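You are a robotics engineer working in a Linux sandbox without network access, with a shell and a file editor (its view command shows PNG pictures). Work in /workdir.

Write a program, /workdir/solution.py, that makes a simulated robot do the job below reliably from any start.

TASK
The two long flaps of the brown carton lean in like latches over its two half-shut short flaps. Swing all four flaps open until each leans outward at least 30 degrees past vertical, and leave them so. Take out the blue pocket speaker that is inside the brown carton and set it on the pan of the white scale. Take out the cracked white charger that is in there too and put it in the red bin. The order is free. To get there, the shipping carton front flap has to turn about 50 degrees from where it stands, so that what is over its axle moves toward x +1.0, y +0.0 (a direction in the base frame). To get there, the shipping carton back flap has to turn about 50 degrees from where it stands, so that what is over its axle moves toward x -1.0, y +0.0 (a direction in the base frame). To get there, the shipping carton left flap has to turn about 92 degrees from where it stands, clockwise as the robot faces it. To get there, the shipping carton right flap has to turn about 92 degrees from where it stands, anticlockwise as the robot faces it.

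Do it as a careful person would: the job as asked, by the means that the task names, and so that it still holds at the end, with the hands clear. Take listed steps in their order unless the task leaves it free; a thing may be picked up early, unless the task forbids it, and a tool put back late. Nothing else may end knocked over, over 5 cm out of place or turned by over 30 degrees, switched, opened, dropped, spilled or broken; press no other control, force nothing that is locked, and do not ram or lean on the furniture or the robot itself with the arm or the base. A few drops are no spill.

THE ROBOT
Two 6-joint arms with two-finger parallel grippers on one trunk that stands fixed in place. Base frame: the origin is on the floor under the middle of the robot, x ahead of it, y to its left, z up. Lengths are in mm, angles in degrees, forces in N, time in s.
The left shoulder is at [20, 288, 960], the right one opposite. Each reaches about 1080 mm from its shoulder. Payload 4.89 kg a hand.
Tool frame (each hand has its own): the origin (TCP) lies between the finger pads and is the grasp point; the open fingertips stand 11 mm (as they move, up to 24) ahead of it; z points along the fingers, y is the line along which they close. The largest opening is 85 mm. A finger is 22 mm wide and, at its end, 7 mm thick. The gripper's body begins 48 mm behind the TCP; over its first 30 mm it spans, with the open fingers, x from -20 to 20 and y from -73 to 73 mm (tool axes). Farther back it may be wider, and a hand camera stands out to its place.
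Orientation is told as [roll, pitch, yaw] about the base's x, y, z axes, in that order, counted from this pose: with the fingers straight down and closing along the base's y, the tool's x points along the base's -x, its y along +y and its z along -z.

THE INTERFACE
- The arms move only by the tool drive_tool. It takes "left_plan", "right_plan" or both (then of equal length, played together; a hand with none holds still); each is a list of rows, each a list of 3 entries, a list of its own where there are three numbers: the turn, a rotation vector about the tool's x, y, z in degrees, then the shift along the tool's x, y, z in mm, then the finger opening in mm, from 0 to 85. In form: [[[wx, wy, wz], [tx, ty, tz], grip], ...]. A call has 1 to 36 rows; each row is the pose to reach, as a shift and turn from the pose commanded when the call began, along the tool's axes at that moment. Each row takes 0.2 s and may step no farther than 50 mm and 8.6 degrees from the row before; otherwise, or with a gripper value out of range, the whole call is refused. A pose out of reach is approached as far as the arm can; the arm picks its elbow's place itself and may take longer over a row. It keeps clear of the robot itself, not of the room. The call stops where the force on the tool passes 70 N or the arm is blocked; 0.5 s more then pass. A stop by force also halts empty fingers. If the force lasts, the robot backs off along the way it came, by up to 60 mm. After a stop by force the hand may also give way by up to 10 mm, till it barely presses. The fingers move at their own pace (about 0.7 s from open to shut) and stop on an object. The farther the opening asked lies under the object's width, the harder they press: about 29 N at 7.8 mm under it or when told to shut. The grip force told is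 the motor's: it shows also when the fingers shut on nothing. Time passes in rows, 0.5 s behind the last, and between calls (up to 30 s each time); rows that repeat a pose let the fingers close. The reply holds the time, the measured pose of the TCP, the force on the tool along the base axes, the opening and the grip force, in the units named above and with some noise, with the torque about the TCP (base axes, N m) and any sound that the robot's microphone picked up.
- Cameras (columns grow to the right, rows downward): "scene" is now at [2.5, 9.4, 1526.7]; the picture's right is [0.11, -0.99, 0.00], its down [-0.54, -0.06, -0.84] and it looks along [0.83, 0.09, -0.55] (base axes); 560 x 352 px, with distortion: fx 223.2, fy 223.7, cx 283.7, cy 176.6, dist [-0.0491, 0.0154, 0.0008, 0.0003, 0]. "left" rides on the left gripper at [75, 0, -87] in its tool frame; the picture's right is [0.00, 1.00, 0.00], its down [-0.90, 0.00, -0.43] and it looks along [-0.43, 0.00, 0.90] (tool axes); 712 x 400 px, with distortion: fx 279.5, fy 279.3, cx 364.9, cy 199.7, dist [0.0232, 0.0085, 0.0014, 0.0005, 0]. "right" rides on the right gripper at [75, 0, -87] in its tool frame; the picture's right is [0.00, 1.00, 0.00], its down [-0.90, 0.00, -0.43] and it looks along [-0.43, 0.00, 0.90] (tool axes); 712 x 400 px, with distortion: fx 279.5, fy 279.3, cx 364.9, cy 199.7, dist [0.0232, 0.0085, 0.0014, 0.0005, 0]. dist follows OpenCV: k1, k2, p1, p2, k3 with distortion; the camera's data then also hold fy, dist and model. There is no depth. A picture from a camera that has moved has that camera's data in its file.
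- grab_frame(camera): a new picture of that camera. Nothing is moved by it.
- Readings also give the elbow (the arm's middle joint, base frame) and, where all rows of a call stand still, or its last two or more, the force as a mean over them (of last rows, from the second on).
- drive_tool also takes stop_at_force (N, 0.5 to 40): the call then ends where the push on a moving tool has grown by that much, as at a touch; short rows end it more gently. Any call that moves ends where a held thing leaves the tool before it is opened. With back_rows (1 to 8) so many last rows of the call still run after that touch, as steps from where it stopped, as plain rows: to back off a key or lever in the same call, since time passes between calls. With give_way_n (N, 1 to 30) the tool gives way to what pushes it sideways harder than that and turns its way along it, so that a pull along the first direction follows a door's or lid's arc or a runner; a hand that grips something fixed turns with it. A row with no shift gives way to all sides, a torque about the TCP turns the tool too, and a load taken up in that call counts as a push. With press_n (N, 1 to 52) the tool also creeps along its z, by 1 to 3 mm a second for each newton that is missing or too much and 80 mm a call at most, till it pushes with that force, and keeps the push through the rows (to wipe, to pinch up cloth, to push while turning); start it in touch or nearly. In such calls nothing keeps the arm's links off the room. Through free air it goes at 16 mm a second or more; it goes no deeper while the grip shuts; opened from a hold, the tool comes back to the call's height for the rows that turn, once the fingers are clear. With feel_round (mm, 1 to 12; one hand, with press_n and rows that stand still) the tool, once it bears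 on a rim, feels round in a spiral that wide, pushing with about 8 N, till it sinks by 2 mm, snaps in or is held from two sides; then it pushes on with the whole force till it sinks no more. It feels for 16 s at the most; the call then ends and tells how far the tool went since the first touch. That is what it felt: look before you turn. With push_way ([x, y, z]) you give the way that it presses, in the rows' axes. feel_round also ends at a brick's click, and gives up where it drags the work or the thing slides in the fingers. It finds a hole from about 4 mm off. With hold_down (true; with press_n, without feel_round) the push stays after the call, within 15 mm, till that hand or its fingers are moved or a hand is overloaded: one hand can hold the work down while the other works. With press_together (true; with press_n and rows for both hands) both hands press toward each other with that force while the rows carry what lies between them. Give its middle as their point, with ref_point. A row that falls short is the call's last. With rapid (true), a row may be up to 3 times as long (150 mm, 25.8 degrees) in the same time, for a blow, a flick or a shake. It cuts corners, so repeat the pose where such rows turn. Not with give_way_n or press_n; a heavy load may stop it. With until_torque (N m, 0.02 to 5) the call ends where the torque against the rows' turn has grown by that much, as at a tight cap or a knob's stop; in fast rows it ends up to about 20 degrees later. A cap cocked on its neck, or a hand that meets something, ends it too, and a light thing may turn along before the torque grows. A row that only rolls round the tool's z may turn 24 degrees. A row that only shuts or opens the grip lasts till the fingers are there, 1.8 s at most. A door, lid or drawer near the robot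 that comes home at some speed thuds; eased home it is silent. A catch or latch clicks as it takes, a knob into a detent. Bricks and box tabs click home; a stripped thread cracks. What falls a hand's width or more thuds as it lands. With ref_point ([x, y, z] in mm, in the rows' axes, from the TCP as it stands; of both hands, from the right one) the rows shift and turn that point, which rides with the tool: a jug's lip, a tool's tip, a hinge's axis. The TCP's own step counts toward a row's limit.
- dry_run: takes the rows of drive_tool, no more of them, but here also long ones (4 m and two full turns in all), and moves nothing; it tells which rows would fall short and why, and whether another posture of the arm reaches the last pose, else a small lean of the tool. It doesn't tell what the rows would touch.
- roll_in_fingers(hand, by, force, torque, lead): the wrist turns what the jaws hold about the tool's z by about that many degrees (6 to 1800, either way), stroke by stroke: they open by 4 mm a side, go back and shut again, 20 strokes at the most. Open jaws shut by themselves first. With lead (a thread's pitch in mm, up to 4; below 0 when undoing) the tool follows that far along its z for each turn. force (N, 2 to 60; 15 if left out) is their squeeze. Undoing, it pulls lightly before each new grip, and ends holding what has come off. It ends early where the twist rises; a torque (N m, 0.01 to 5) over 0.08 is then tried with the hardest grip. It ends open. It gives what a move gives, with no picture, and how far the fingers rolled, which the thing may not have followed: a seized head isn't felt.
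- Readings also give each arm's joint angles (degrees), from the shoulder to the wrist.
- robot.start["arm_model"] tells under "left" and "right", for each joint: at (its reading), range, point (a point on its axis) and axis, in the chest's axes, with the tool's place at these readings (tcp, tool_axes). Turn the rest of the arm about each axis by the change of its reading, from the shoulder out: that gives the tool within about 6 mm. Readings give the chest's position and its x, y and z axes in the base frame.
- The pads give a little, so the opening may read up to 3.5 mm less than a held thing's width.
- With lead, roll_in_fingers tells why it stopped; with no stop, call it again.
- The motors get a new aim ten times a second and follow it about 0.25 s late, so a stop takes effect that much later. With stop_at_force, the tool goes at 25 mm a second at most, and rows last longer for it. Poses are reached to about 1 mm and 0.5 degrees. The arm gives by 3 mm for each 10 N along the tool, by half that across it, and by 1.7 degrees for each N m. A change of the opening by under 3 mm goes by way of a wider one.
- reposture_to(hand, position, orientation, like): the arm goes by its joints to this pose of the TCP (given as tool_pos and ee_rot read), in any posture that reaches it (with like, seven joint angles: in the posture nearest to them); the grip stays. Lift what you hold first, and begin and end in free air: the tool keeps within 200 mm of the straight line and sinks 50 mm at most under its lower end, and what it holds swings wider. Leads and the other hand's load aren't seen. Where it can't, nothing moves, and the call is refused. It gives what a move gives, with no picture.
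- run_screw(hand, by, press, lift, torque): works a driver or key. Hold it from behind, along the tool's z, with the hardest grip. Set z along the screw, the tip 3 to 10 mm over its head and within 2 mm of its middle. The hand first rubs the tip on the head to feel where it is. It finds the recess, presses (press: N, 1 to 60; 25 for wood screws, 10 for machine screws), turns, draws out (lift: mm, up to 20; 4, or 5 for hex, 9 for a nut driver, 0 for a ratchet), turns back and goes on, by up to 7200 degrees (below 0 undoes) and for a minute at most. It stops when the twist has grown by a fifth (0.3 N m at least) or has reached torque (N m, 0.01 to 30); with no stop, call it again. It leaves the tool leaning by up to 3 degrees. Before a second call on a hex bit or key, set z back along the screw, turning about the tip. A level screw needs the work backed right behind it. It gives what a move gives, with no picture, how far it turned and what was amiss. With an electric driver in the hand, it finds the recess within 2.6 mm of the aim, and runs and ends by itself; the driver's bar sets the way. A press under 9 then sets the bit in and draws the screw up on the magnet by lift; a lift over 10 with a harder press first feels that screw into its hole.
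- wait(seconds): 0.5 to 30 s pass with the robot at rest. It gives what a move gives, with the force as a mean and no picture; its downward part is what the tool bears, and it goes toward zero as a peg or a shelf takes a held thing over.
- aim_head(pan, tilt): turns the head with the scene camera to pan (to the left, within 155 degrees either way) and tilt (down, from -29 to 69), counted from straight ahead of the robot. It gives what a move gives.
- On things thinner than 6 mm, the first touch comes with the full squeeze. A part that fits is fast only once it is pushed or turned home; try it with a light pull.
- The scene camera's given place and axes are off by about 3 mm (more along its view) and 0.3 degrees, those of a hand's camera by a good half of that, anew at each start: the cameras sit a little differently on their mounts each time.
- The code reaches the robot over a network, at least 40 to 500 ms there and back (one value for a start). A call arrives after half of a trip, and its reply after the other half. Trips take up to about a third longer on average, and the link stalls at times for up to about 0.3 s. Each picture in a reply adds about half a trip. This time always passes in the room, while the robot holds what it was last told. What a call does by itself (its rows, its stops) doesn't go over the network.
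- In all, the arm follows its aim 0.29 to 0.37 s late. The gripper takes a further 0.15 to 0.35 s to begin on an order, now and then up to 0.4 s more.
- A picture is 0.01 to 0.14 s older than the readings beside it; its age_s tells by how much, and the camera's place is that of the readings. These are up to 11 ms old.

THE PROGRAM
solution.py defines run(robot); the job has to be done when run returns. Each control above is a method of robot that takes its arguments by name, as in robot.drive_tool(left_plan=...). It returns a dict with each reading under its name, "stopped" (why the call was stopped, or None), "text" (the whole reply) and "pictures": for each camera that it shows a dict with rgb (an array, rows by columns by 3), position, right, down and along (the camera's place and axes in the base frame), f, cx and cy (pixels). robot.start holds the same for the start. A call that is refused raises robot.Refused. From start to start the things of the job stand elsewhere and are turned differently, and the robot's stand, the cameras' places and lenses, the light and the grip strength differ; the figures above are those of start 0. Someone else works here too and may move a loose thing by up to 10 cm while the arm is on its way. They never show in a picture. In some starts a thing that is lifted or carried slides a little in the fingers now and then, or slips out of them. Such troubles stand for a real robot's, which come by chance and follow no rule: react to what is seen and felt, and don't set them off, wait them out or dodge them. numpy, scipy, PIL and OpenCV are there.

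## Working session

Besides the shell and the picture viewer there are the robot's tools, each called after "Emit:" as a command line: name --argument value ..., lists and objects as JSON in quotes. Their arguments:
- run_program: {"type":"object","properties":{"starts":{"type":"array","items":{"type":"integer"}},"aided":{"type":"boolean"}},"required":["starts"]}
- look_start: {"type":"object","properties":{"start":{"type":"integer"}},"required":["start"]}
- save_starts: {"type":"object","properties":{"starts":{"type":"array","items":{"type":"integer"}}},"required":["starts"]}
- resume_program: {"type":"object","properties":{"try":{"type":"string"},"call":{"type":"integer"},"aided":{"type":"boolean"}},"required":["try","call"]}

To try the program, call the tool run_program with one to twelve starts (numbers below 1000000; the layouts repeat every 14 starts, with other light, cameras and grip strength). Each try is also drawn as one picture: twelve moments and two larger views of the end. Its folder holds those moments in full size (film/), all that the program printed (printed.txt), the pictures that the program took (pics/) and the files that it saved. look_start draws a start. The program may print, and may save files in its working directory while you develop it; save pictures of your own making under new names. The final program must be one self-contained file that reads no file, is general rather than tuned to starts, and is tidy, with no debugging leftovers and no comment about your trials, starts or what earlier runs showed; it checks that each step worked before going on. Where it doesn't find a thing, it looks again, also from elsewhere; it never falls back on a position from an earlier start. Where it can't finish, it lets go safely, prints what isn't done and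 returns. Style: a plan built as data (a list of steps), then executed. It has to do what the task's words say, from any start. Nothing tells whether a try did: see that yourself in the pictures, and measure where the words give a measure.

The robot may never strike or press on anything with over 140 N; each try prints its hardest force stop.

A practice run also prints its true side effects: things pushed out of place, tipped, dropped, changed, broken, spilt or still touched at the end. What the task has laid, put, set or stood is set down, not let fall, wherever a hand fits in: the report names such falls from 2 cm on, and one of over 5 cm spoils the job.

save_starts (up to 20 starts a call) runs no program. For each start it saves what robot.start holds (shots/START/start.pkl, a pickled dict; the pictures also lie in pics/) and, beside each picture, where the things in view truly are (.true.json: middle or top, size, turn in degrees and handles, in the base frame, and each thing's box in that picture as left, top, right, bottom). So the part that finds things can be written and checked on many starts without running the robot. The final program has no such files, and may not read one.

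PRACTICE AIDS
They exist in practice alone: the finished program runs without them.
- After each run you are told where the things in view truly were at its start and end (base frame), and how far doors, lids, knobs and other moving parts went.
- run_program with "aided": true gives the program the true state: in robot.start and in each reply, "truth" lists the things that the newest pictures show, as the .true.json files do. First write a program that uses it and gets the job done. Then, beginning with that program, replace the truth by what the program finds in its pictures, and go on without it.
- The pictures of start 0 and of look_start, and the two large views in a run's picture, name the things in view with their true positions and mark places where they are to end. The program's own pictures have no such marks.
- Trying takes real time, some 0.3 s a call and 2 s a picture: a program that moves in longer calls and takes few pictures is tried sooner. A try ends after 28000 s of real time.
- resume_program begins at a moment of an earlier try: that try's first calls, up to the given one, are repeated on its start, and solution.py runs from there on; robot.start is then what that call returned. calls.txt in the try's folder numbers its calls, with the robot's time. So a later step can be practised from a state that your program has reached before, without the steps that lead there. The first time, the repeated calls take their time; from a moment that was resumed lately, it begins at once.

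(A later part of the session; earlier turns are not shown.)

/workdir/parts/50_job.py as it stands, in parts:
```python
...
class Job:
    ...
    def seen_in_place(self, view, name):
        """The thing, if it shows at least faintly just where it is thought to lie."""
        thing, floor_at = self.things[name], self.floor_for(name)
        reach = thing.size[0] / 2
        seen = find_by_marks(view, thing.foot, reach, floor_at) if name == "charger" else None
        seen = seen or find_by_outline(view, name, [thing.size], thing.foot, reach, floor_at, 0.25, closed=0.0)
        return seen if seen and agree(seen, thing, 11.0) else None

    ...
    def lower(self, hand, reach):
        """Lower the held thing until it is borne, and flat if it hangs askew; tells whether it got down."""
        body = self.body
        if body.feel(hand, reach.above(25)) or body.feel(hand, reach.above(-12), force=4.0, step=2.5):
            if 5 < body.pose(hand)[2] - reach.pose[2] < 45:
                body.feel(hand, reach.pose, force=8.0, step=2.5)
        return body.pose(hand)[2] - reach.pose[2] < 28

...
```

Emit:
run_program --starts '[22,23,25,26,27,28,30,31]'

```text
start 22: the program ran to its end; ended at 378 s after 109 calls; force stops 0; side effects: none; picture: runs/009_start22/film.png
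truly, at the start (base frame, mm): shipping carton front flap middle [960.0, 359.0, 1091.0], turned to -3.1 degrees (shut -90.0, open 60.0); shipping carton back flap middle [740.0, 359.0, 1091.0], turned to -3.1 degrees (shut -90.0, open 60.0); shipping carton left flap middle [850.0, 246.0, 1070.0], turned to -45.3 degrees (shut -90.0, open 60.0); shipping carton right flap middle [850.0, 472.0, 1070.0], turned to -45.3 degrees (shut -90.0, open 60.0); parcel scale pan top [864.0, 9.0, 878.0], turned -90.0 degrees; reject bin top [792.0, -267.0, 864.0], turned -142.0 degrees
truly, at the end (base frame, mm): shipping carton front flap middle [1009.0, 359.0, 1067.0], turned to 55.7 degrees (shut -90.0, open 60.0); shipping carton back flap middle [689.0, 359.0, 1064.0], turned to 58.9 degrees (shut -90.0, open 60.0); shipping carton left flap middle [850.0, 159.0, 1062.0], turned to 56.4 degrees (shut -90.0, open 60.0); shipping carton right flap middle [850.0, 559.0, 1062.0], turned to 56.2 degrees (shut -90.0, open 60.0); pocket speaker middle [840.0, 21.0, 901.0], turned 180.0 degrees; cracked wall charger middle [775.0, -282.0, 877.0], turned -52.0 degrees; reject bin top [792.0, -267.0, 864.0], turned -142.0 degrees
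truly, parts that move: shipping carton front flap turns from -90 (shut) to 60 (open) degrees: -3.1 at the start, -3.1 to 55.7 on the way, 55.7 at the end; shipping carton back flap turns from -90 (shut) to 60 (open) degrees: -3.1 at the start, -3.1 to 58.9 on the way, 58.9 at the end; shipping carton left flap turns from -90 (shut) to 60 (open) degrees: -45.3 at the start, -45.7 to 56.4 on the way, 56.4 at the end; shipping carton right flap turns from -90 (shut) to 60 (open) degrees: -45.3 at the start, -45.5 to 56.2 on the way, 56.2 at the end; parcel scale tare button slides from 0 (shut) to 2 (open) mm: -0 at the start, -0 to -0 on the way, -0 at the end; rechargeable fan vanes turns from 0 (shut) to 180 (open) degrees: 0 at the start, 0 to 0 on the way, 0 at the end; rechargeable fan speed dial turns from 0 (shut) to 120 (open) degrees: 0 at the start, 0 to 0 on the way, 0 at the end; gum remover bottle trigger turns from 0 (shut) to 20 (open) degrees: -0 at the start, -0 to -0 on the way, -0 at the end
 (right) 53.00 
== flap_angle (back) 59.00 
== flap_angle (front) 57.00 
== carry_out () None 
  103 357.0 move/travel/park left [429.2, 419.9, 1298.3] [-0.1, 0.0, 0.1] F [0.3, -0.5, 0.3] g 85.2  
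  104 361.4 move/travel/point_at right [781.0, -274.7, 1191.0] [0.3, 0.2, -0.3] F [0.6, 0.3, 0.1] g 84.8  
  shot 33 call 105 right
== find_by_outline (speaker) None s=0.17
== find_by_marks () B(782 -277 864 yaw 38 h26) s=0.88
== has_arrived (charger bin) True 
== carry_out () None 
  106 367.1 move/travel/point_at right [770.2, -20.4, 1200.6] [6.9, -12.3, -0.6] F [0.7, -0.3, -0.2] g 84.8  
  shot 34 call 107 right
== find_by_outline (speaker) B(840 21 878 yaw -90 h46) s=0.60
== find_by_marks () None s=0.54
== has_arrived (speaker scale) True 
== carry_out () None 
  108 372.9 move/travel/park left [430.6, 419.7, 1300.6] [-0.1, 0.0, -0.4] F [-0.3, 0.1, -0.1] g 85.2  
  109 378.1 move/travel/park right [428.9, -419.9, 1301.0] [0.1, -0.2, 0.2] F [0.0, -0.3, 0.1] g 84.8  
== carry_out () None 
cpu 47.0

start 23: the program ran to its end; ended at 402 s after 127 calls; force stops 0; side effects: none; picture: runs/009_start23/film.png
truly, at the start (base frame, mm): shipping carton front flap middle [942.0, 250.0, 1091.0], turned to -3.1 degrees (shut -90.0, open 60.0); shipping carton back flap middle [722.0, 250.0, 1091.0], turned to -3.1 degrees (shut -90.0, open 60.0); shipping carton left flap middle [832.0, 137.0, 1070.0], turned to -45.3 degrees (shut -90.0, open 60.0); shipping carton right flap middle [832.0, 363.0, 1070.0], turned to -45.3 degrees (shut -90.0, open 60.0); parcel scale pan top [846.0, -100.0, 878.0], turned -90.0 degrees
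truly, at the end (base frame, mm): shipping carton front flap middle [992.0, 250.0, 1066.0], turned to 56.9 degrees (shut -90.0, open 60.0); shipping carton back flap middle [672.0, 250.0, 1065.0], turned to 57.3 degrees (shut -90.0, open 60.0); shipping carton left flap middle [832.0, 50.0, 1063.0], turned to 55.5 degrees (shut -90.0, open 60.0); shipping carton right flap middle [832.0, 451.0, 1060.0], turned to 58.2 degrees (shut -90.0, open 60.0); pocket speaker middle [849.0, -97.0, 901.0], turned -90.0 degrees; cracked wall charger middle [649.0, -379.0, 877.0], turned -97.0 degrees; reject bin top [672.0, -384.0, 864.0], turned -6.0 degrees
truly, parts that move: shipping carton front flap turns from -90 (shut) to 60 (open) degrees: -3.1 at the start, -3.1 to 56.9 on the way, 56.9 at the end; shipping carton back flap turns from -90 (shut) to 60 (open) degrees: -3.1 at the start, -3.1 to 57.3 on the way, 57.3 at the end; shipping carton left flap turns from -90 (shut) to 60 (open) degrees: -45.3 at the start, -45.8 to 55.5 on the way, 55.5 at the end; shipping carton right flap turns from -90 (shut) to 60 (open) degrees: -45.3 at the start, -45.5 to 58.2 on the way, 58.2 at the end; parcel scale tare button slides from 0 (shut) to 2 (open) mm: -0 at the start, -0 to -0 on the way, -0 at the end; rechargeable fan vanes turns from 0 (shut) to 180 (open) degrees: 0 at the start, 0 to 0 on the way, 0 at the end; rechargeable fan speed dial turns from 0 (shut) to 120 (open) degrees: 0 at the start, 0 to 0 on the way, 0 at the end
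le (right) 57.00 
== flap_angle (back) 57.00 
== flap_angle (front) 57.00 
== carry_out () None 
  121 383.2 move/travel/park left [428.8, 420.4, 1300.8] [-0.1, 0.0, 0.0] F [-0.2, 0.1, -0.3] g 85.1  
  122 386.6 move/travel/point_at right [656.4, -380.9, 1191.9] [-0.2, 0.1, -0.5] F [0.5, 0.6, 0.4] g 85.2  
  shot 38 call 123 right
== find_by_outline (speaker) None s=0.11
== find_by_marks () B(658 -378 864 yaw -7 h26) s=0.91
== has_arrived (charger bin) True 
== carry_out () None 
  124 392.3 move/travel/point_at right [797.7, -116.6, 1206.9] [4.2, -9.4, -0.2] F [0.8, -0.3, 0.3] g 85.2  
  shot 39 call 125 right
== find_by_outline (speaker) B(849 -96 878 yaw 0 h46) s=0.62
== find_by_marks () None s=0.54
== has_arrived (speaker scale) True 
== carry_out () None 
  126 397.7 move/travel/park left [430.6, 420.7, 1300.0] [-0.1, 0.0, 0.0] F [0.0, -0.4, 0.4] g 85.1  
  127 402.4 move/travel/park right [430.6, -420.3, 1299.7] [0.0, 0.1, 0.3] F [0.3, -0.2, -0.4] g 85.2  
== carry_out () None 
cpu 55.1

start 25: the program ran to its end; ended at 397 s after 122 calls; force stops 0; side effects: none; picture: runs/009_start25/film.png
truly, at the start (base frame, mm): shipping carton front flap middle [792.0, 250.0, 1091.0], turned to -3.1 degrees (shut -90.0, open 60.0); shipping carton back flap middle [572.0, 250.0, 1091.0], turned to -3.1 degrees (shut -90.0, open 60.0); shipping carton left flap middle [682.0, 137.0, 1070.0], turned to -45.3 degrees (shut -90.0, open 60.0); shipping carton right flap middle [682.0, 363.0, 1070.0], turned to -45.3 degrees (shut -90.0, open 60.0); parcel scale pan top [696.0, -100.0, 878.0], turned -90.0 degrees; reject bin top [618.0, -349.0, 864.0], turned 14.0 degrees
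truly, at the end (base frame, mm): shipping carton front flap middle [842.0, 250.0, 1065.0], turned to 57.9 degrees (shut -90.0, open 60.0); shipping carton back flap middle [522.0, 250.0, 1065.0], turned to 57.7 degrees (shut -90.0, open 60.0); shipping carton left flap middle [682.0, 50.0, 1062.0], turned to 56.4 degrees (shut -90.0, open 60.0); shipping carton right flap middle [682.0, 451.0, 1061.0], turned to 57.7 degrees (shut -90.0, open 60.0); pocket speaker middle [696.0, -100.0, 901.0], turned 90.0 degrees; cracked wall charger middle [616.0, -350.0, 877.0], turned 104.0 degrees; reject bin top [618.0, -349.0, 864.0], turned 14.0 degrees; lid middle [688.0, 610.0, 1070.0], turned 0.0 degrees; reject bin middle [618.0, -349.0, 922.0], turned 14.0 degrees; tumbler middle [608.0, 480.0, 906.0], turned 0.0 degrees
truly, parts that move: shipping carton front flap turns from -90 (shut) to 60 (open) degrees: -3.1 at the start, -3.1 to 57.9 on the way, 57.9 at the end; shipping carton back flap turns from -90 (shut) to 60 (open) degrees: -3.1 at the start, -3.1 to 57.7 on the way, 57.7 at the end; shipping carton left flap turns from -90 (shut) to 60 (open) degrees: -45.3 at the start, -45.7 to 56.4 on the way, 56.4 at the end; shipping carton right flap turns from -90 (shut) to 60 (open) degrees: -45.3 at the start, -45.5 to 57.7 on the way, 57.7 at the end; parcel scale tare button slides from 0 (shut) to 2 (open) mm: -0 at the start, -0 to -0 on the way, -0 at the end; rechargeable fan vanes turns from 0 (shut) to 180 (open) degrees: 0 at the start, 0 to 0 on the way, 0 at the end; rechargeable fan speed dial turns from 0 (shut) to 120 (open) degrees: 0 at the start, 0 to 0 on the way, 0 at the end
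 (right) 53.00 
== flap_angle (front) 57.00 
== carry_out () None 
  116 376.2 move/travel/park left [431.7, 420.2, 1301.6] [-0.1, 0.1, -0.5] F [0.2, 0.6, -0.3] g 85.1  
  117 379.5 move/travel/point_at right [610.2, -351.0, 1195.0] [0.3, -0.3, 0.1] F [0.6, 0.3, -0.2] g 84.8  
  shot 38 call 118 right
== find_by_outline (speaker) None s=0.16
== find_by_marks () B(610 -353 864 yaw -166 h26) s=0.90
== has_arrived (charger bin) True 
== carry_out () None 
  119 386.8 move/travel/point_at right [697.1, -102.2, 1205.9] [0.1, -0.2, -0.5] F [-1.0, -1.3, 0.0] g 84.8  
  shot 39 call 120 right
== find_by_outline (speaker) B(698 -101 878 yaw 0 h46) s=0.60
== find_by_marks () B(609 -351 864 yaw -167 h26) s=0.88
== has_arrived (speaker scale) True 
== carry_out () None 
  121 392.3 move/travel/park left [430.0, 419.6, 1299.7] [-0.2, -0.4, 0.0] F [0.7, -0.1, 1.0] g 85.1  
  122 396.8 move/travel/park right [434.1, -421.8, 1303.7] [-0.2, 0.3, 0.1] F [0.4, -0.5, -1.0] g 84.8  
== carry_out () None 
cpu 55.5

start 26: the program ran to its end; ended at 387 s after 112 calls; force stops 0; side effects: none; picture: runs/009_start26/film.png
truly, at the start (base frame, mm): shipping carton front flap middle [910.0, 263.0, 1091.0], turned to -3.1 degrees (shut -90.0, open 60.0); shipping carton back flap middle [690.0, 263.0, 1091.0], turned to -3.1 degrees (shut -90.0, open 60.0); shipping carton left flap middle [800.0, 150.0, 1070.0], turned to -45.3 degrees (shut -90.0, open 60.0); shipping carton right flap middle [800.0, 376.0, 1070.0], turned to -45.3 degrees (shut -90.0, open 60.0); pocket speaker middle [800.0, 203.0, 889.0], turned 0.0 degrees; parcel scale pan top [814.0, -87.0, 878.0], turned -90.0 degrees
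truly, at the end (base frame, mm): shipping carton front flap middle [961.0, 263.0, 1065.0], turned to 58.4 degrees (shut -90.0, open 60.0); shipping carton back flap middle [640.0, 263.0, 1066.0], turned to 56.5 degrees (shut -90.0, open 60.0); shipping carton left flap middle [800.0, 62.0, 1061.0], turned to 57.7 degrees (shut -90.0, open 60.0); shipping carton right flap middle [800.0, 463.0, 1061.0], turned to 57.1 degrees (shut -90.0, open 60.0); pocket speaker middle [793.0, -82.0, 901.0], turned 180.0 degrees; cracked wall charger middle [686.0, -356.0, 877.0], turned -136.0 degrees; reject bin top [697.0, -370.0, 864.0], turned -45.0 degrees
truly, parts that move: shipping carton front flap turns from -90 (shut) to 60 (open) degrees: -3.1 at the start, -3.1 to 58.4 on the way, 58.4 at the end; shipping carton back flap turns from -90 (shut) to 60 (open) degrees: -3.1 at the start, -3.1 to 56.5 on the way, 56.5 at the end; shipping carton left flap turns from -90 (shut) to 60 (open) degrees: -45.3 at the start, -45.7 to 57.7 on the way, 57.7 at the end; shipping carton right flap turns from -90 (shut) to 60 (open) degrees: -45.3 at the start, -45.5 to 57.1 on the way, 57.1 at the end; parcel scale tare button slides from 0 (shut) to 2 (open) mm: -0 at the start, -0 to -0 on the way, -0 at the end; rechargeable fan vanes turns from 0 (shut) to 180 (open) degrees: 0 at the start, 0 to 0 on the way, 0 at the end; rechargeable fan speed dial turns from 0 (shut) to 120 (open) degrees: 0 at the start, 0 to 0 on the way, 0 at the end
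eft) 57.00 
== flap_angle (back) 57.00 
== flap_angle (right) 57.00 
== carry_out () None 
  106 366.0 move/travel/park left [427.6, 418.9, 1300.9] [0.3, 0.0, 0.1] F [-0.1, 0.4, -1.1] g 85.2  
  107 369.9 move/travel/point_at right [693.6, -364.2, 1193.2] [-0.1, 0.2, 0.1] F [-0.4, 0.7, -0.4] g 84.9  
  shot 33 call 108 right
== find_by_outline (speaker) None s=0.12
== find_by_marks () B(694 -364 864 yaw -46 h26) s=0.89
== has_arrived (charger bin) True 
== carry_out () None 
  109 376.5 move/travel/point_at right [763.1, -98.3, 1206.1] [2.5, -5.3, -0.2] F [-0.4, -0.8, -0.3] g 84.9  
  shot 34 call 110 right
== find_by_outline (speaker) B(795 -83 878 yaw -90 h46) s=0.57
== find_by_marks () None s=0.55
== has_arrived (speaker scale) True 
== carry_out () None 
  111 381.7 move/travel/park left [430.3, 420.7, 1300.0] [-0.2, 0.0, 0.1] F [0.3, 0.5, -0.6] g 85.2  
  112 386.6 move/travel/park right [430.3, -419.7, 1297.9] [-0.2, -0.1, 0.2] F [-0.3, 0.1, -0.1] g 84.9  
== carry_out () None 
cpu 47.9

start 27: the program ran to its end; ended at 380 s after 110 calls; force stops 0; side effects: none; picture: runs/009_start27/film.png
truly, at the start (base frame, mm): shipping carton front flap middle [910.0, 304.0, 1091.0], turned to -3.1 degrees (shut -90.0, open 60.0); shipping carton back flap middle [690.0, 304.0, 1091.0], turned to -3.1 degrees (shut -90.0, open 60.0); shipping carton left flap middle [800.0, 191.0, 1070.0], turned to -45.3 degrees (shut -90.0, open 60.0); shipping carton right flap middle [800.0, 417.0, 1070.0], turned to -45.3 degrees (shut -90.0, open 60.0); parcel scale pan top [814.0, -46.0, 878.0], turned -90.0 degrees
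truly, at the end (base frame, mm): shipping carton front flap middle [961.0, 304.0, 1064.0], turned to 58.8 degrees (shut -90.0, open 60.0); shipping carton back flap middle [640.0, 304.0, 1066.0], turned to 56.5 degrees (shut -90.0, open 60.0); shipping carton left flap middle [800.0, 103.0, 1060.0], turned to 58.5 degrees (shut -90.0, open 60.0); shipping carton right flap middle [800.0, 504.0, 1062.0], turned to 56.4 degrees (shut -90.0, open 60.0); pocket speaker middle [793.0, -54.0, 901.0], turned 180.0 degrees; cracked wall charger middle [737.0, -331.0, 877.0], turned -177.0 degrees; reject bin top [737.0, -347.0, 864.0], turned 93.0 degrees
truly, parts that move: shipping carton front flap turns from -90 (shut) to 60 (open) degrees: -3.1 at the start, -3.1 to 58.8 on the way, 58.8 at the end; shipping carton back flap turns from -90 (shut) to 60 (open) degrees: -3.1 at the start, -3.1 to 56.5 on the way, 56.5 at the end; shipping carton left flap turns from -90 (shut) to 60 (open) degrees: -45.3 at the start, -45.7 to 58.5 on the way, 58.5 at the end; shipping carton right flap turns from -90 (shut) to 60 (open) degrees: -45.3 at the start, -45.5 to 56.4 on the way, 56.4 at the end; parcel scale tare button slides from 0 (shut) to 2 (open) mm: -0 at the start, -0 to -0 on the way, -0 at the end; rechargeable fan vanes turns from 0 (shut) to 180 (open) degrees: 0 at the start, 0 to 0 on the way, 0 at the end; rechargeable fan speed dial turns from 0 (shut) to 120 (open) degrees: 0 at the start, 0 to 0 on the way, 0 at the end; gum remover bottle trigger turns from 0 (shut) to 20 (open) degrees: -0 at the start, -0 to -0 on the way, -0 at the end
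ght) 55.00 
== flap_angle (left) 57.00 
== flap_angle (front) 59.00 
== carry_out () None 
  104 359.0 move/travel/park left [430.5, 418.3, 1299.8] [0.0, -0.1, -0.1] F [-0.9, -0.3, 0.8] g 85.0  
  105 362.9 move/travel/point_at right [737.7, -341.8, 1192.6] [0.0, 0.1, 0.1] F [-0.1, -0.7, -0.2] g 85.2  
  shot 33 call 106 right
== find_by_outline (speaker) None s=0.27
== find_by_marks () B(739 -343 864 yaw -87 h26) s=0.91
== has_arrived (charger bin) True 
== carry_out () None 
  107 368.9 move/travel/point_at right [760.3, -76.1, 1205.3] [2.7, -6.4, -0.5] F [1.3, 0.3, -0.9] g 85.2  
  shot 34 call 108 right
== find_by_outline (speaker) B(795 -57 878 yaw -90 h46) s=0.59
== find_by_marks () None s=0.53
== has_arrived (speaker scale) True 
== carry_out () None 
  109 374.9 move/travel/park left [429.6, 420.4, 1300.1] [0.0, -0.1, 0.4] F [-0.4, 0.3, -0.3] g 85.0  
  110 379.7 move/travel/park right [429.3, -420.9, 1300.9] [0.3, -0.2, 0.0] F [-0.2, 0.3, -0.5] g 85.2  
== carry_out () None 
cpu 48.8

start 28: the program ran to its end; ended at 428 s after 133 calls; force stops 0; side effects: none; picture: runs/009_start28/film.png
truly, at the start (base frame, mm): shipping carton front flap middle [860.0, 179.0, 1091.0], turned to -3.1 degrees (shut -90.0, open 60.0); shipping carton back flap middle [640.0, 179.0, 1091.0], turned to -3.1 degrees (shut -90.0, open 60.0); shipping carton left flap middle [750.0, 66.0, 1070.0], turned to -45.3 degrees (shut -90.0, open 60.0); shipping carton right flap middle [750.0, 292.0, 1070.0], turned to -45.3 degrees (shut -90.0, open 60.0); parcel scale pan top [764.0, -171.0, 878.0], turned -90.0 degrees
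truly, at the end (base frame, mm): shipping carton front flap middle [910.0, 179.0, 1065.0], turned to 57.8 degrees (shut -90.0, open 60.0); shipping carton back flap middle [590.0, 179.0, 1066.0], turned to 56.7 degrees (shut -90.0, open 60.0); shipping carton left flap middle [750.0, -21.0, 1062.0], turned to 56.7 degrees (shut -90.0, open 60.0); shipping carton right flap middle [750.0, 380.0, 1061.0], turned to 57.4 degrees (shut -90.0, open 60.0); pocket speaker middle [739.0, -154.0, 901.0], turned 180.0 degrees; cracked wall charger middle [665.0, -429.0, 877.0], turned -96.0 degrees; reject bin top [688.0, -434.0, 864.0], turned 174.0 degrees; lid middle [756.0, 539.0, 1070.0], turned 0.0 degrees
truly, parts that move: shipping carton front flap turns from -90 (shut) to 60 (open) degrees: -3.1 at the start, -3.1 to 57.8 on the way, 57.8 at the end; shipping carton back flap turns from -90 (shut) to 60 (open) degrees: -3.1 at the start, -3.1 to 56.7 on the way, 56.7 at the end; shipping carton left flap turns from -90 (shut) to 60 (open) degrees: -45.3 at the start, -45.7 to 56.7 on the way, 56.7 at the end; shipping carton right flap turns from -90 (shut) to 60 (open) degrees: -45.3 at the start, -45.5 to 57.4 on the way, 57.4 at the end; parcel scale tare button slides from 0 (shut) to 2 (open) mm: -0 at the start, -0 to -0 on the way, -0 at the end; rechargeable fan vanes turns from 0 (shut) to 180 (open) degrees: 0 at the start, 0 to 0 on the way, 0 at the end; rechargeable fan speed dial turns from 0 (shut) to 120 (open) degrees: 0 at the start, 0 to 0 on the way, 0 at the end
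(back) 57.00 
== flap_angle (front) 57.00 
== flap_angle (left) 57.00 
== carry_out () None 
  127 409.0 move/travel/park left [429.3, 420.3, 1300.8] [0.3, -0.1, 0.0] F [0.5, -1.3, -0.5] g 85.2  
  128 412.4 move/travel/point_at right [671.1, -425.8, 1192.6] [0.1, -0.1, 0.0] F [-0.6, -0.1, 0.0] g 85.1  
  shot 42 call 129 right
== find_by_outline (speaker) None s=0.17
== find_by_marks () B(673 -428 864 yaw -7 h26) s=0.90
== has_arrived (charger bin) True 
== carry_out () None 
  130 418.6 move/travel/point_at right [735.4, -150.3, 1209.6] [0.0, 0.3, 0.0] F [0.6, -0.6, -0.2] g 85.1  
  shot 43 call 131 right
== find_by_outline (speaker) B(737 -152 878 yaw -90 h46) s=0.59
== find_by_marks () None s=0.52
== has_arrived (speaker scale) True 
== carry_out () None 
  132 424.0 move/travel/park left [430.3, 420.6, 1299.7] [-0.2, 0.0, 0.1] F [-0.5, 0.2, -0.4] g 85.2  
  133 428.2 move/travel/park right [431.9, -420.1, 1296.6] [-0.2, 0.1, 0.0] F [0.0, -0.5, 1.2] g 85.1  
== carry_out () None 
cpu 66.2

start 30: the program ran to its end; ended at 450 s after 146 calls; force stops 0; side effects: none; picture: runs/009_start30/film.png
truly, at the start (base frame, mm): shipping carton front flap middle [898.0, 300.0, 1091.0], turned to -3.1 degrees (shut -90.0, open 60.0); shipping carton back flap middle [678.0, 300.0, 1091.0], turned to -3.1 degrees (shut -90.0, open 60.0); shipping carton left flap middle [788.0, 187.0, 1070.0], turned to -45.3 degrees (shut -90.0, open 60.0); shipping carton right flap middle [788.0, 413.0, 1070.0], turned to -45.3 degrees (shut -90.0, open 60.0); parcel scale pan top [802.0, -50.0, 878.0], turned -90.0 degrees
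truly, at the end (base frame, mm): shipping carton front flap middle [949.0, 300.0, 1064.0], turned to 58.6 degrees (shut -90.0, open 60.0); shipping carton back flap middle [628.0, 300.0, 1065.0], turned to 57.4 degrees (shut -90.0, open 60.0); shipping carton left flap middle [788.0, 99.0, 1061.0], turned to 57.4 degrees (shut -90.0, open 60.0); shipping carton right flap middle [788.0, 501.0, 1060.0], turned to 58.2 degrees (shut -90.0, open 60.0); pocket speaker middle [796.0, -51.0, 901.0], turned 90.0 degrees; cracked wall charger middle [700.0, -319.0, 877.0], turned -77.0 degrees
truly, parts that move: shipping carton front flap turns from -90 (shut) to 60 (open) degrees: -3.1 at the start, -3.1 to 58.6 on the way, 58.6 at the end; shipping carton back flap turns from -90 (shut) to 60 (open) degrees: -3.1 at the start, -3.1 to 57.4 on the way, 57.4 at the end; shipping carton left flap turns from -90 (shut) to 60 (open) degrees: -45.3 at the start, -45.7 to 57.4 on the way, 57.4 at the end; shipping carton right flap turns from -90 (shut) to 60 (open) degrees: -45.3 at the start, -45.5 to 58.2 on the way, 58.2 at the end; parcel scale tare button slides from 0 (shut) to 2 (open) mm: -0 at the start, -0 to -0 on the way, -0 at the end; rechargeable fan vanes turns from 0 (shut) to 180 (open) degrees: 0 at the start, 0 to 0 on the way, 0 at the end; rechargeable fan speed dial turns from 0 (shut) to 120 (open) degrees: 0 at the start, 0 to 0 on the way, 0 at the end
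ap_angle (right) 53.00 
== flap_angle (left) 55.00 
== flap_angle (back) 59.00 
== carry_out () None 
  140 430.9 move/travel/park left [430.6, 421.7, 1300.2] [0.2, 0.0, -0.5] F [0.2, 0.7, 0.3] g 85.1  
  141 434.6 move/travel/point_at right [713.6, -320.1, 1197.1] [0.1, -0.1, 0.2] F [-0.3, 0.0, 0.2] g 84.8  
  shot 47 call 142 right
== find_by_outline (speaker) None s=0.13
== find_by_marks () B(709 -317 864 yaw 13 h26) s=0.91
== has_arrived (charger bin) True 
== carry_out () None 
  143 440.2 move/travel/point_at right [749.9, -71.4, 1200.9] [3.3, -7.2, -0.6] F [0.7, -0.3, 0.2] g 84.8  
  shot 48 call 144 right
== find_by_outline (speaker) B(796 -52 878 yaw -2 h46) s=0.61
== find_by_marks () None s=0.52
== has_arrived (speaker scale) True 
== carry_out () None 
  145 445.6 move/travel/park left [429.8, 419.5, 1299.3] [0.2, 0.0, 0.0] F [0.4, 1.1, 0.0] g 85.1  
  146 450.1 move/travel/park right [431.3, -421.1, 1301.8] [0.2, -0.1, 0.3] F [0.2, 0.4, 0.1] g 84.8  
== carry_out () None 
cpu 71.2

start 31: the program ran to its end; ended at 442 s after 128 calls; force stops 0; side effects: none; picture: runs/009_start31/film.png
truly, at the start (base frame, mm): shipping carton front flap middle [941.0, 250.0, 1091.0], turned to -3.1 degrees (shut -90.0, open 60.0); shipping carton back flap middle [721.0, 250.0, 1091.0], turned to -3.1 degrees (shut -90.0, open 60.0); shipping carton left flap middle [831.0, 137.0, 1070.0], turned to -45.3 degrees (shut -90.0, open 60.0); shipping carton right flap middle [831.0, 363.0, 1070.0], turned to -45.3 degrees (shut -90.0, open 60.0); parcel scale pan top [845.0, -100.0, 878.0], turned -90.0 degrees
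truly, at the end (base frame, mm): shipping carton front flap middle [991.0, 250.0, 1065.0], turned to 57.5 degrees (shut -90.0, open 60.0); shipping carton back flap middle [671.0, 250.0, 1065.0], turned to 57.5 degrees (shut -90.0, open 60.0); shipping carton left flap middle [831.0, 51.0, 1063.0], turned to 54.9 degrees (shut -90.0, open 60.0); shipping carton right flap middle [831.0, 450.0, 1061.0], turned to 56.9 degrees (shut -90.0, open 60.0); pocket speaker middle [844.0, -98.0, 901.0], turned 89.0 degrees; cracked wall charger middle [721.0, -432.0, 877.0], turned -87.0 degrees
truly, parts that move: shipping carton front flap turns from -90 (shut) to 60 (open) degrees: -3.1 at the start, -3.1 to 57.5 on the way, 57.5 at the end; shipping carton back flap turns from -90 (shut) to 60 (open) degrees: -3.1 at the start, -3.1 to 57.5 on the way, 57.5 at the end; shipping carton left flap turns from -90 (shut) to 60 (open) degrees: -45.3 at the start, -45.7 to 57.8 on the way, 54.9 at the end; shipping carton right flap turns from -90 (shut) to 60 (open) degrees: -45.3 at the start, -45.5 to 56.9 on the way, 56.9 at the end; parcel scale tare button slides from 0 (shut) to 2 (open) mm: -0 at the start, -0 to -0 on the way, -0 at the end; rechargeable fan vanes turns from 0 (shut) to 180 (open) degrees: 0 at the start, 0 to 0 on the way, 0 at the end; rechargeable fan speed dial turns from 0 (shut) to 120 (open) degrees: 0 at the start, 0 to 0 on the way, 0 at the end; gum remover bottle trigger turns from 0 (shut) to 20 (open) degrees: -0 at the start, -0 to -0 on the way, -0 at the end
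ngle (left) 55.00 
== flap_angle (right) 53.00 
== flap_angle (back) 57.00 
== carry_out () None 
  122 419.3 move/travel/park left [429.7, 420.2, 1299.9] [-0.3, 0.1, 0.2] F [0.2, 0.7, 0.1] g 85.3  
  123 423.4 move/travel/point_at right [728.7, -430.1, 1194.4] [0.0, 0.0, 0.2] F [-0.4, -0.1, -0.7] g 85.3  
  shot 38 call 124 right
== find_by_outline (speaker) None s=0.19
== find_by_marks () B(730 -431 864 yaw 2 h26) s=0.86
== has_arrived (charger bin) True 
== carry_out () None 
  125 429.9 move/travel/point_at right [791.4, -118.8, 1204.9] [4.0, -9.3, -0.4] F [0.1, -0.4, 0.0] g 85.3  
  shot 39 call 126 right
== find_by_outline (speaker) B(844 -97 878 yaw 0 h46) s=0.59
== find_by_marks () None s=0.49
== has_arrived (speaker scale) True 
== carry_out () None 
  127 436.5 move/travel/park left [429.7, 420.3, 1301.0] [0.2, 0.0, 0.2] F [-0.1, 0.3, -0.2] g 85.3  
  128 441.3 move/travel/park right [429.6, -420.6, 1299.1] [-0.1, 0.0, 0.1] F [0.3, -0.3, -0.1] g 85.3  
== carry_out () None 
cpu 54.2
```

```bash
cd /workdir; cat > tools/brief.sh <<'E'
for d in "$@"; do echo "## $d"; grep '^>>\|stopped in\|Not done\|False\|seen_in_place.*None\|== find_[csb].* None\|sound\|hear' $d/printed.txt | grep -v 'has_arrived\|push_flap (\|feel/lower.*force on the tool\|recover\|give_up\|set_down (' | sed 's/stopped in row.*hand): /STOP /; s/the force on the tool changed.*/force/; s/; the comm.*//; s/ F \[.*\] g/ g/' | cut -c1-130; done
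E
sh tools/brief.sh runs/009*; grep -A12 'pick_up (charger H(right' runs/009_start31/printed.txt | cut -c1-120
```

```text
## runs/009_start22
>> pick_up (charger H(left -5 0) R([850, 418, 899, 0, 5, 89]) True)
== find_scale () None s=0.24
== find_by_outline (speaker) None s=0.06
>> pick_up (charger H(right -5 0) R([804, 22, 911, -4, 4, 135]) False)
== find_by_outline (speaker) None s=0.21
== find_by_marks () None s=0.54
>> pick_up (speaker H(left 0 -14) R([849, 285, 905, 0, 0, -90]) False)
== find_by_marks () None s=0.44
== find_by_outline (speaker) None s=0.17
== find_by_marks () None s=0.54
## runs/009_start23
>> pick_up (charger H(left -5 0) R([834, 312, 899, 0, 5, 89]) True)
== find_by_outline (speaker) None s=0.06
>> pick_up (charger H(right -5 0) R([761, -64, 911, 0, 5, 89]) False)
== find_by_outline (speaker) None s=0.11
== find_by_marks () None s=0.51
>> pick_up (speaker H(left 0 0) R([833, 191, 905, 0, 0, -90]) True)
== find_scale () None s=0.30
== find_by_marks () None s=0.54
>> pick_up (speaker H(right 10 0) R([760, -80, 916, -7, 7, -45]) False)
== find_scale () None s=0.25
== find_by_marks () None s=0.54
== find_by_outline (speaker) None s=0.11
== find_by_marks () None s=0.54
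## runs/009_start25
>> pick_up (charger H(left -5 0) R([683, 310, 899, 0, 5, 89]) True)
  45 152.9 move/pick_up/bring left [683.7, 311.8, 1035.6] [-0.4, -4.8, 89.1] g 0.1 STOP the held thing left the tool
>> pick_up (charger H(left -5 0) R([681, 312, 899, 0, 5, 86]) True)
== find_scale () None s=0.25
== find_by_outline (speaker) None s=0.09
>> pick_up (charger H(right -5 0) R([691, -112, 911, 4, -4, -45]) False)
== find_by_outline (speaker) None s=0.17
== find_by_marks () None s=0.50
>> pick_up (speaker H(left 5 0) R([681, 188, 905, 0, 5, -90]) False)
== find_by_outline (speaker) None s=0.16
## runs/009_start26
>> pick_up (charger H(left -5 0) R([798, 321, 899, 0, 5, 89]) True)
== find_by_outline (speaker) None s=0.08
>> pick_up (charger H(right -5 0) R([734, -77, 911, -2, 4, 119]) False)
== find_by_outline (speaker) None s=0.11
== find_by_marks () None s=0.52
>> pick_up (speaker H(left 5 0) R([796, 200, 905, 0, 5, -90]) False)
== find_by_marks () None s=0.54
== find_by_outline (speaker) None s=0.12
== find_by_marks () None s=0.55
## runs/009_start27
>> pick_up (charger H(left -5 0) R([801, 361, 899, 0, 5, 89]) True)
== find_by_outline (speaker) None s=0.06
>> pick_up (charger H(right -5 0) R([783, -39, 911, -1, 5, 104]) False)
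== find_by_outline (speaker) None s=0.26
== find_by_marks () None s=0.51
>> pick_up (speaker H(left 0 0) R([800, 240, 905, 0, 0, -90]) False)
== find_by_marks () None s=0.53
== find_by_outline (speaker) None s=0.27
== find_by_marks () None s=0.53
## runs/009_start28
>> pick_up (charger H(left -5 0) R([749, 239, 899, 0, 5, 89]) True)
== find_by_marks () None s=0.50
== seen_in_place (charger) None 
>> drag (charger left)
  54 184.0 feel/drag/bring left [791.7, 277.1, 917.9] [17.6, -16.6, 42.4] g 0.0 STOP force
>> pick_up (charger H(left -15 0) R([754, 272, 899, 1, 15, 86]) True)
== find_by_outline (speaker) None s=0.06
>> pick_up (charger H(right -5 0) R([676, -134, 911, 0, 5, 89] slant) False)
== find_by_outline (speaker) None s=0.14
== find_by_marks () None s=0.50
>> pick_up (speaker H(left 5 0) R([748, 119, 905, 0, 5, -90]) False)
== find_by_marks () None s=0.54
== find_by_outline (speaker) None s=0.17
== find_by_marks () None s=0.52
## runs/009_start30
>> pick_up (charger H(left -5 0) R([788, 363, 899, 0, 5, 90]) True)
== find_by_marks () None s=0.45
== seen_in_place (charger) None 
>> drag (charger left)
  54 173.6 feel/drag/bring left [843.9, 362.0, 916.9] [3.8, -6.9, -30.0] g 0.0 STOP force
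>> pick_up (charger H(left -5 0) R([813, 360, 899, 6, 5, 90]) True)
  68 217.5 move/pick_up/bring left [813.1, 361.3, 1126.9] [-6.0, -5.0, 90.2] g 0.0 STOP the held thing left the tool
>> pick_up (charger H(left -5 0) R([817, 362, 899, 6, 5, 89]) True)
== find_scale () None s=0.26
== find_by_outline (speaker) None s=0.06
>> pick_up (charger H(right -5 0) R([774, -39, 911, -4, 4, 135]) False)
== find_by_outline (speaker) None s=0.14
== find_by_marks () None s=0.48
>> pick_up (speaker H(left 0 0) R([787, 241, 905, 0, 0, -90]) False)
== find_scale () None s=0.24
== find_by_marks () None s=0.54
== find_by_outline (speaker) None s=0.13
== find_by_marks () None s=0.52
## runs/009_start31
>> pick_up (charger H(left -10 0) R([829, 311, 899, 0, 10, 89]) True)
== find_by_outline (speaker) None s=0.07
>> pick_up (charger H(right -5 0) R([759, -66, 911, 1, 5, 75] slant) False)
== find_by_outline (speaker) None s=0.19
== find_by_marks () None s=0.51
>> pick_up (speaker H(left -10 0) R([828, 193, 904, 0, -10, -90]) True)
== find_by_marks () None s=0.55
>> pick_up (speaker H(right -15 0) R([760, -57, 916, 3, 15, 77]) False)
== find_by_marks () None s=0.48
== find_by_outline (speaker) None s=0.19
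== find_by_marks () None s=0.49
>> pick_up (charger H(right -5 0) R([759, -66, 911, 1, 5, 75] slant) False)
  57 210.5 move/travel/approach right [753.5, -89.3, 1185.2] [0.2, -5.0, 74.7] F [-0.7, 0.1, -0.1] g 66.6  
  58 213.2 move/approach/pick_up right [756.7, -74.7, 1021.7] [-0.5, -5.0, 75.4] F [0.3, 0.3, 0.1] g 65.9  
  shot 16 call 59 right
== find_by_marks () B(759 -65 878 yaw 74 h26) s=0.89
== seen_in_place (charger) B(759 -65 878 yaw 74 h26) 
  60 219.9 feel/pick_up/bring right [758.7, -65.6, 911.1] [0.1, -4.9, 74.8] F [0.6, -0.9, 0.3] g 65.9  
  shot 17 call 61 right
== find_by_marks () B(758 -64 878 yaw 75 h26) s=0.83
== seen_in_place (charger) B(758 -64 878 yaw 75 h26) 
  62 223.1 pick_up/bring/carry_out right [758.7, -65.6, 911.3] [0.1, -4.9, 74.8] F [-0.8, -0.8, 0.4] g 46.1  
  63 226.5 move/pick_up/bring right [753.3, -89.3, 1184.6] [0.1, -4.9, 74.8] F [0.5, 0.1, -0.1] g 46.1  
>> set_down (bin charger H(right -5 0) False)
```

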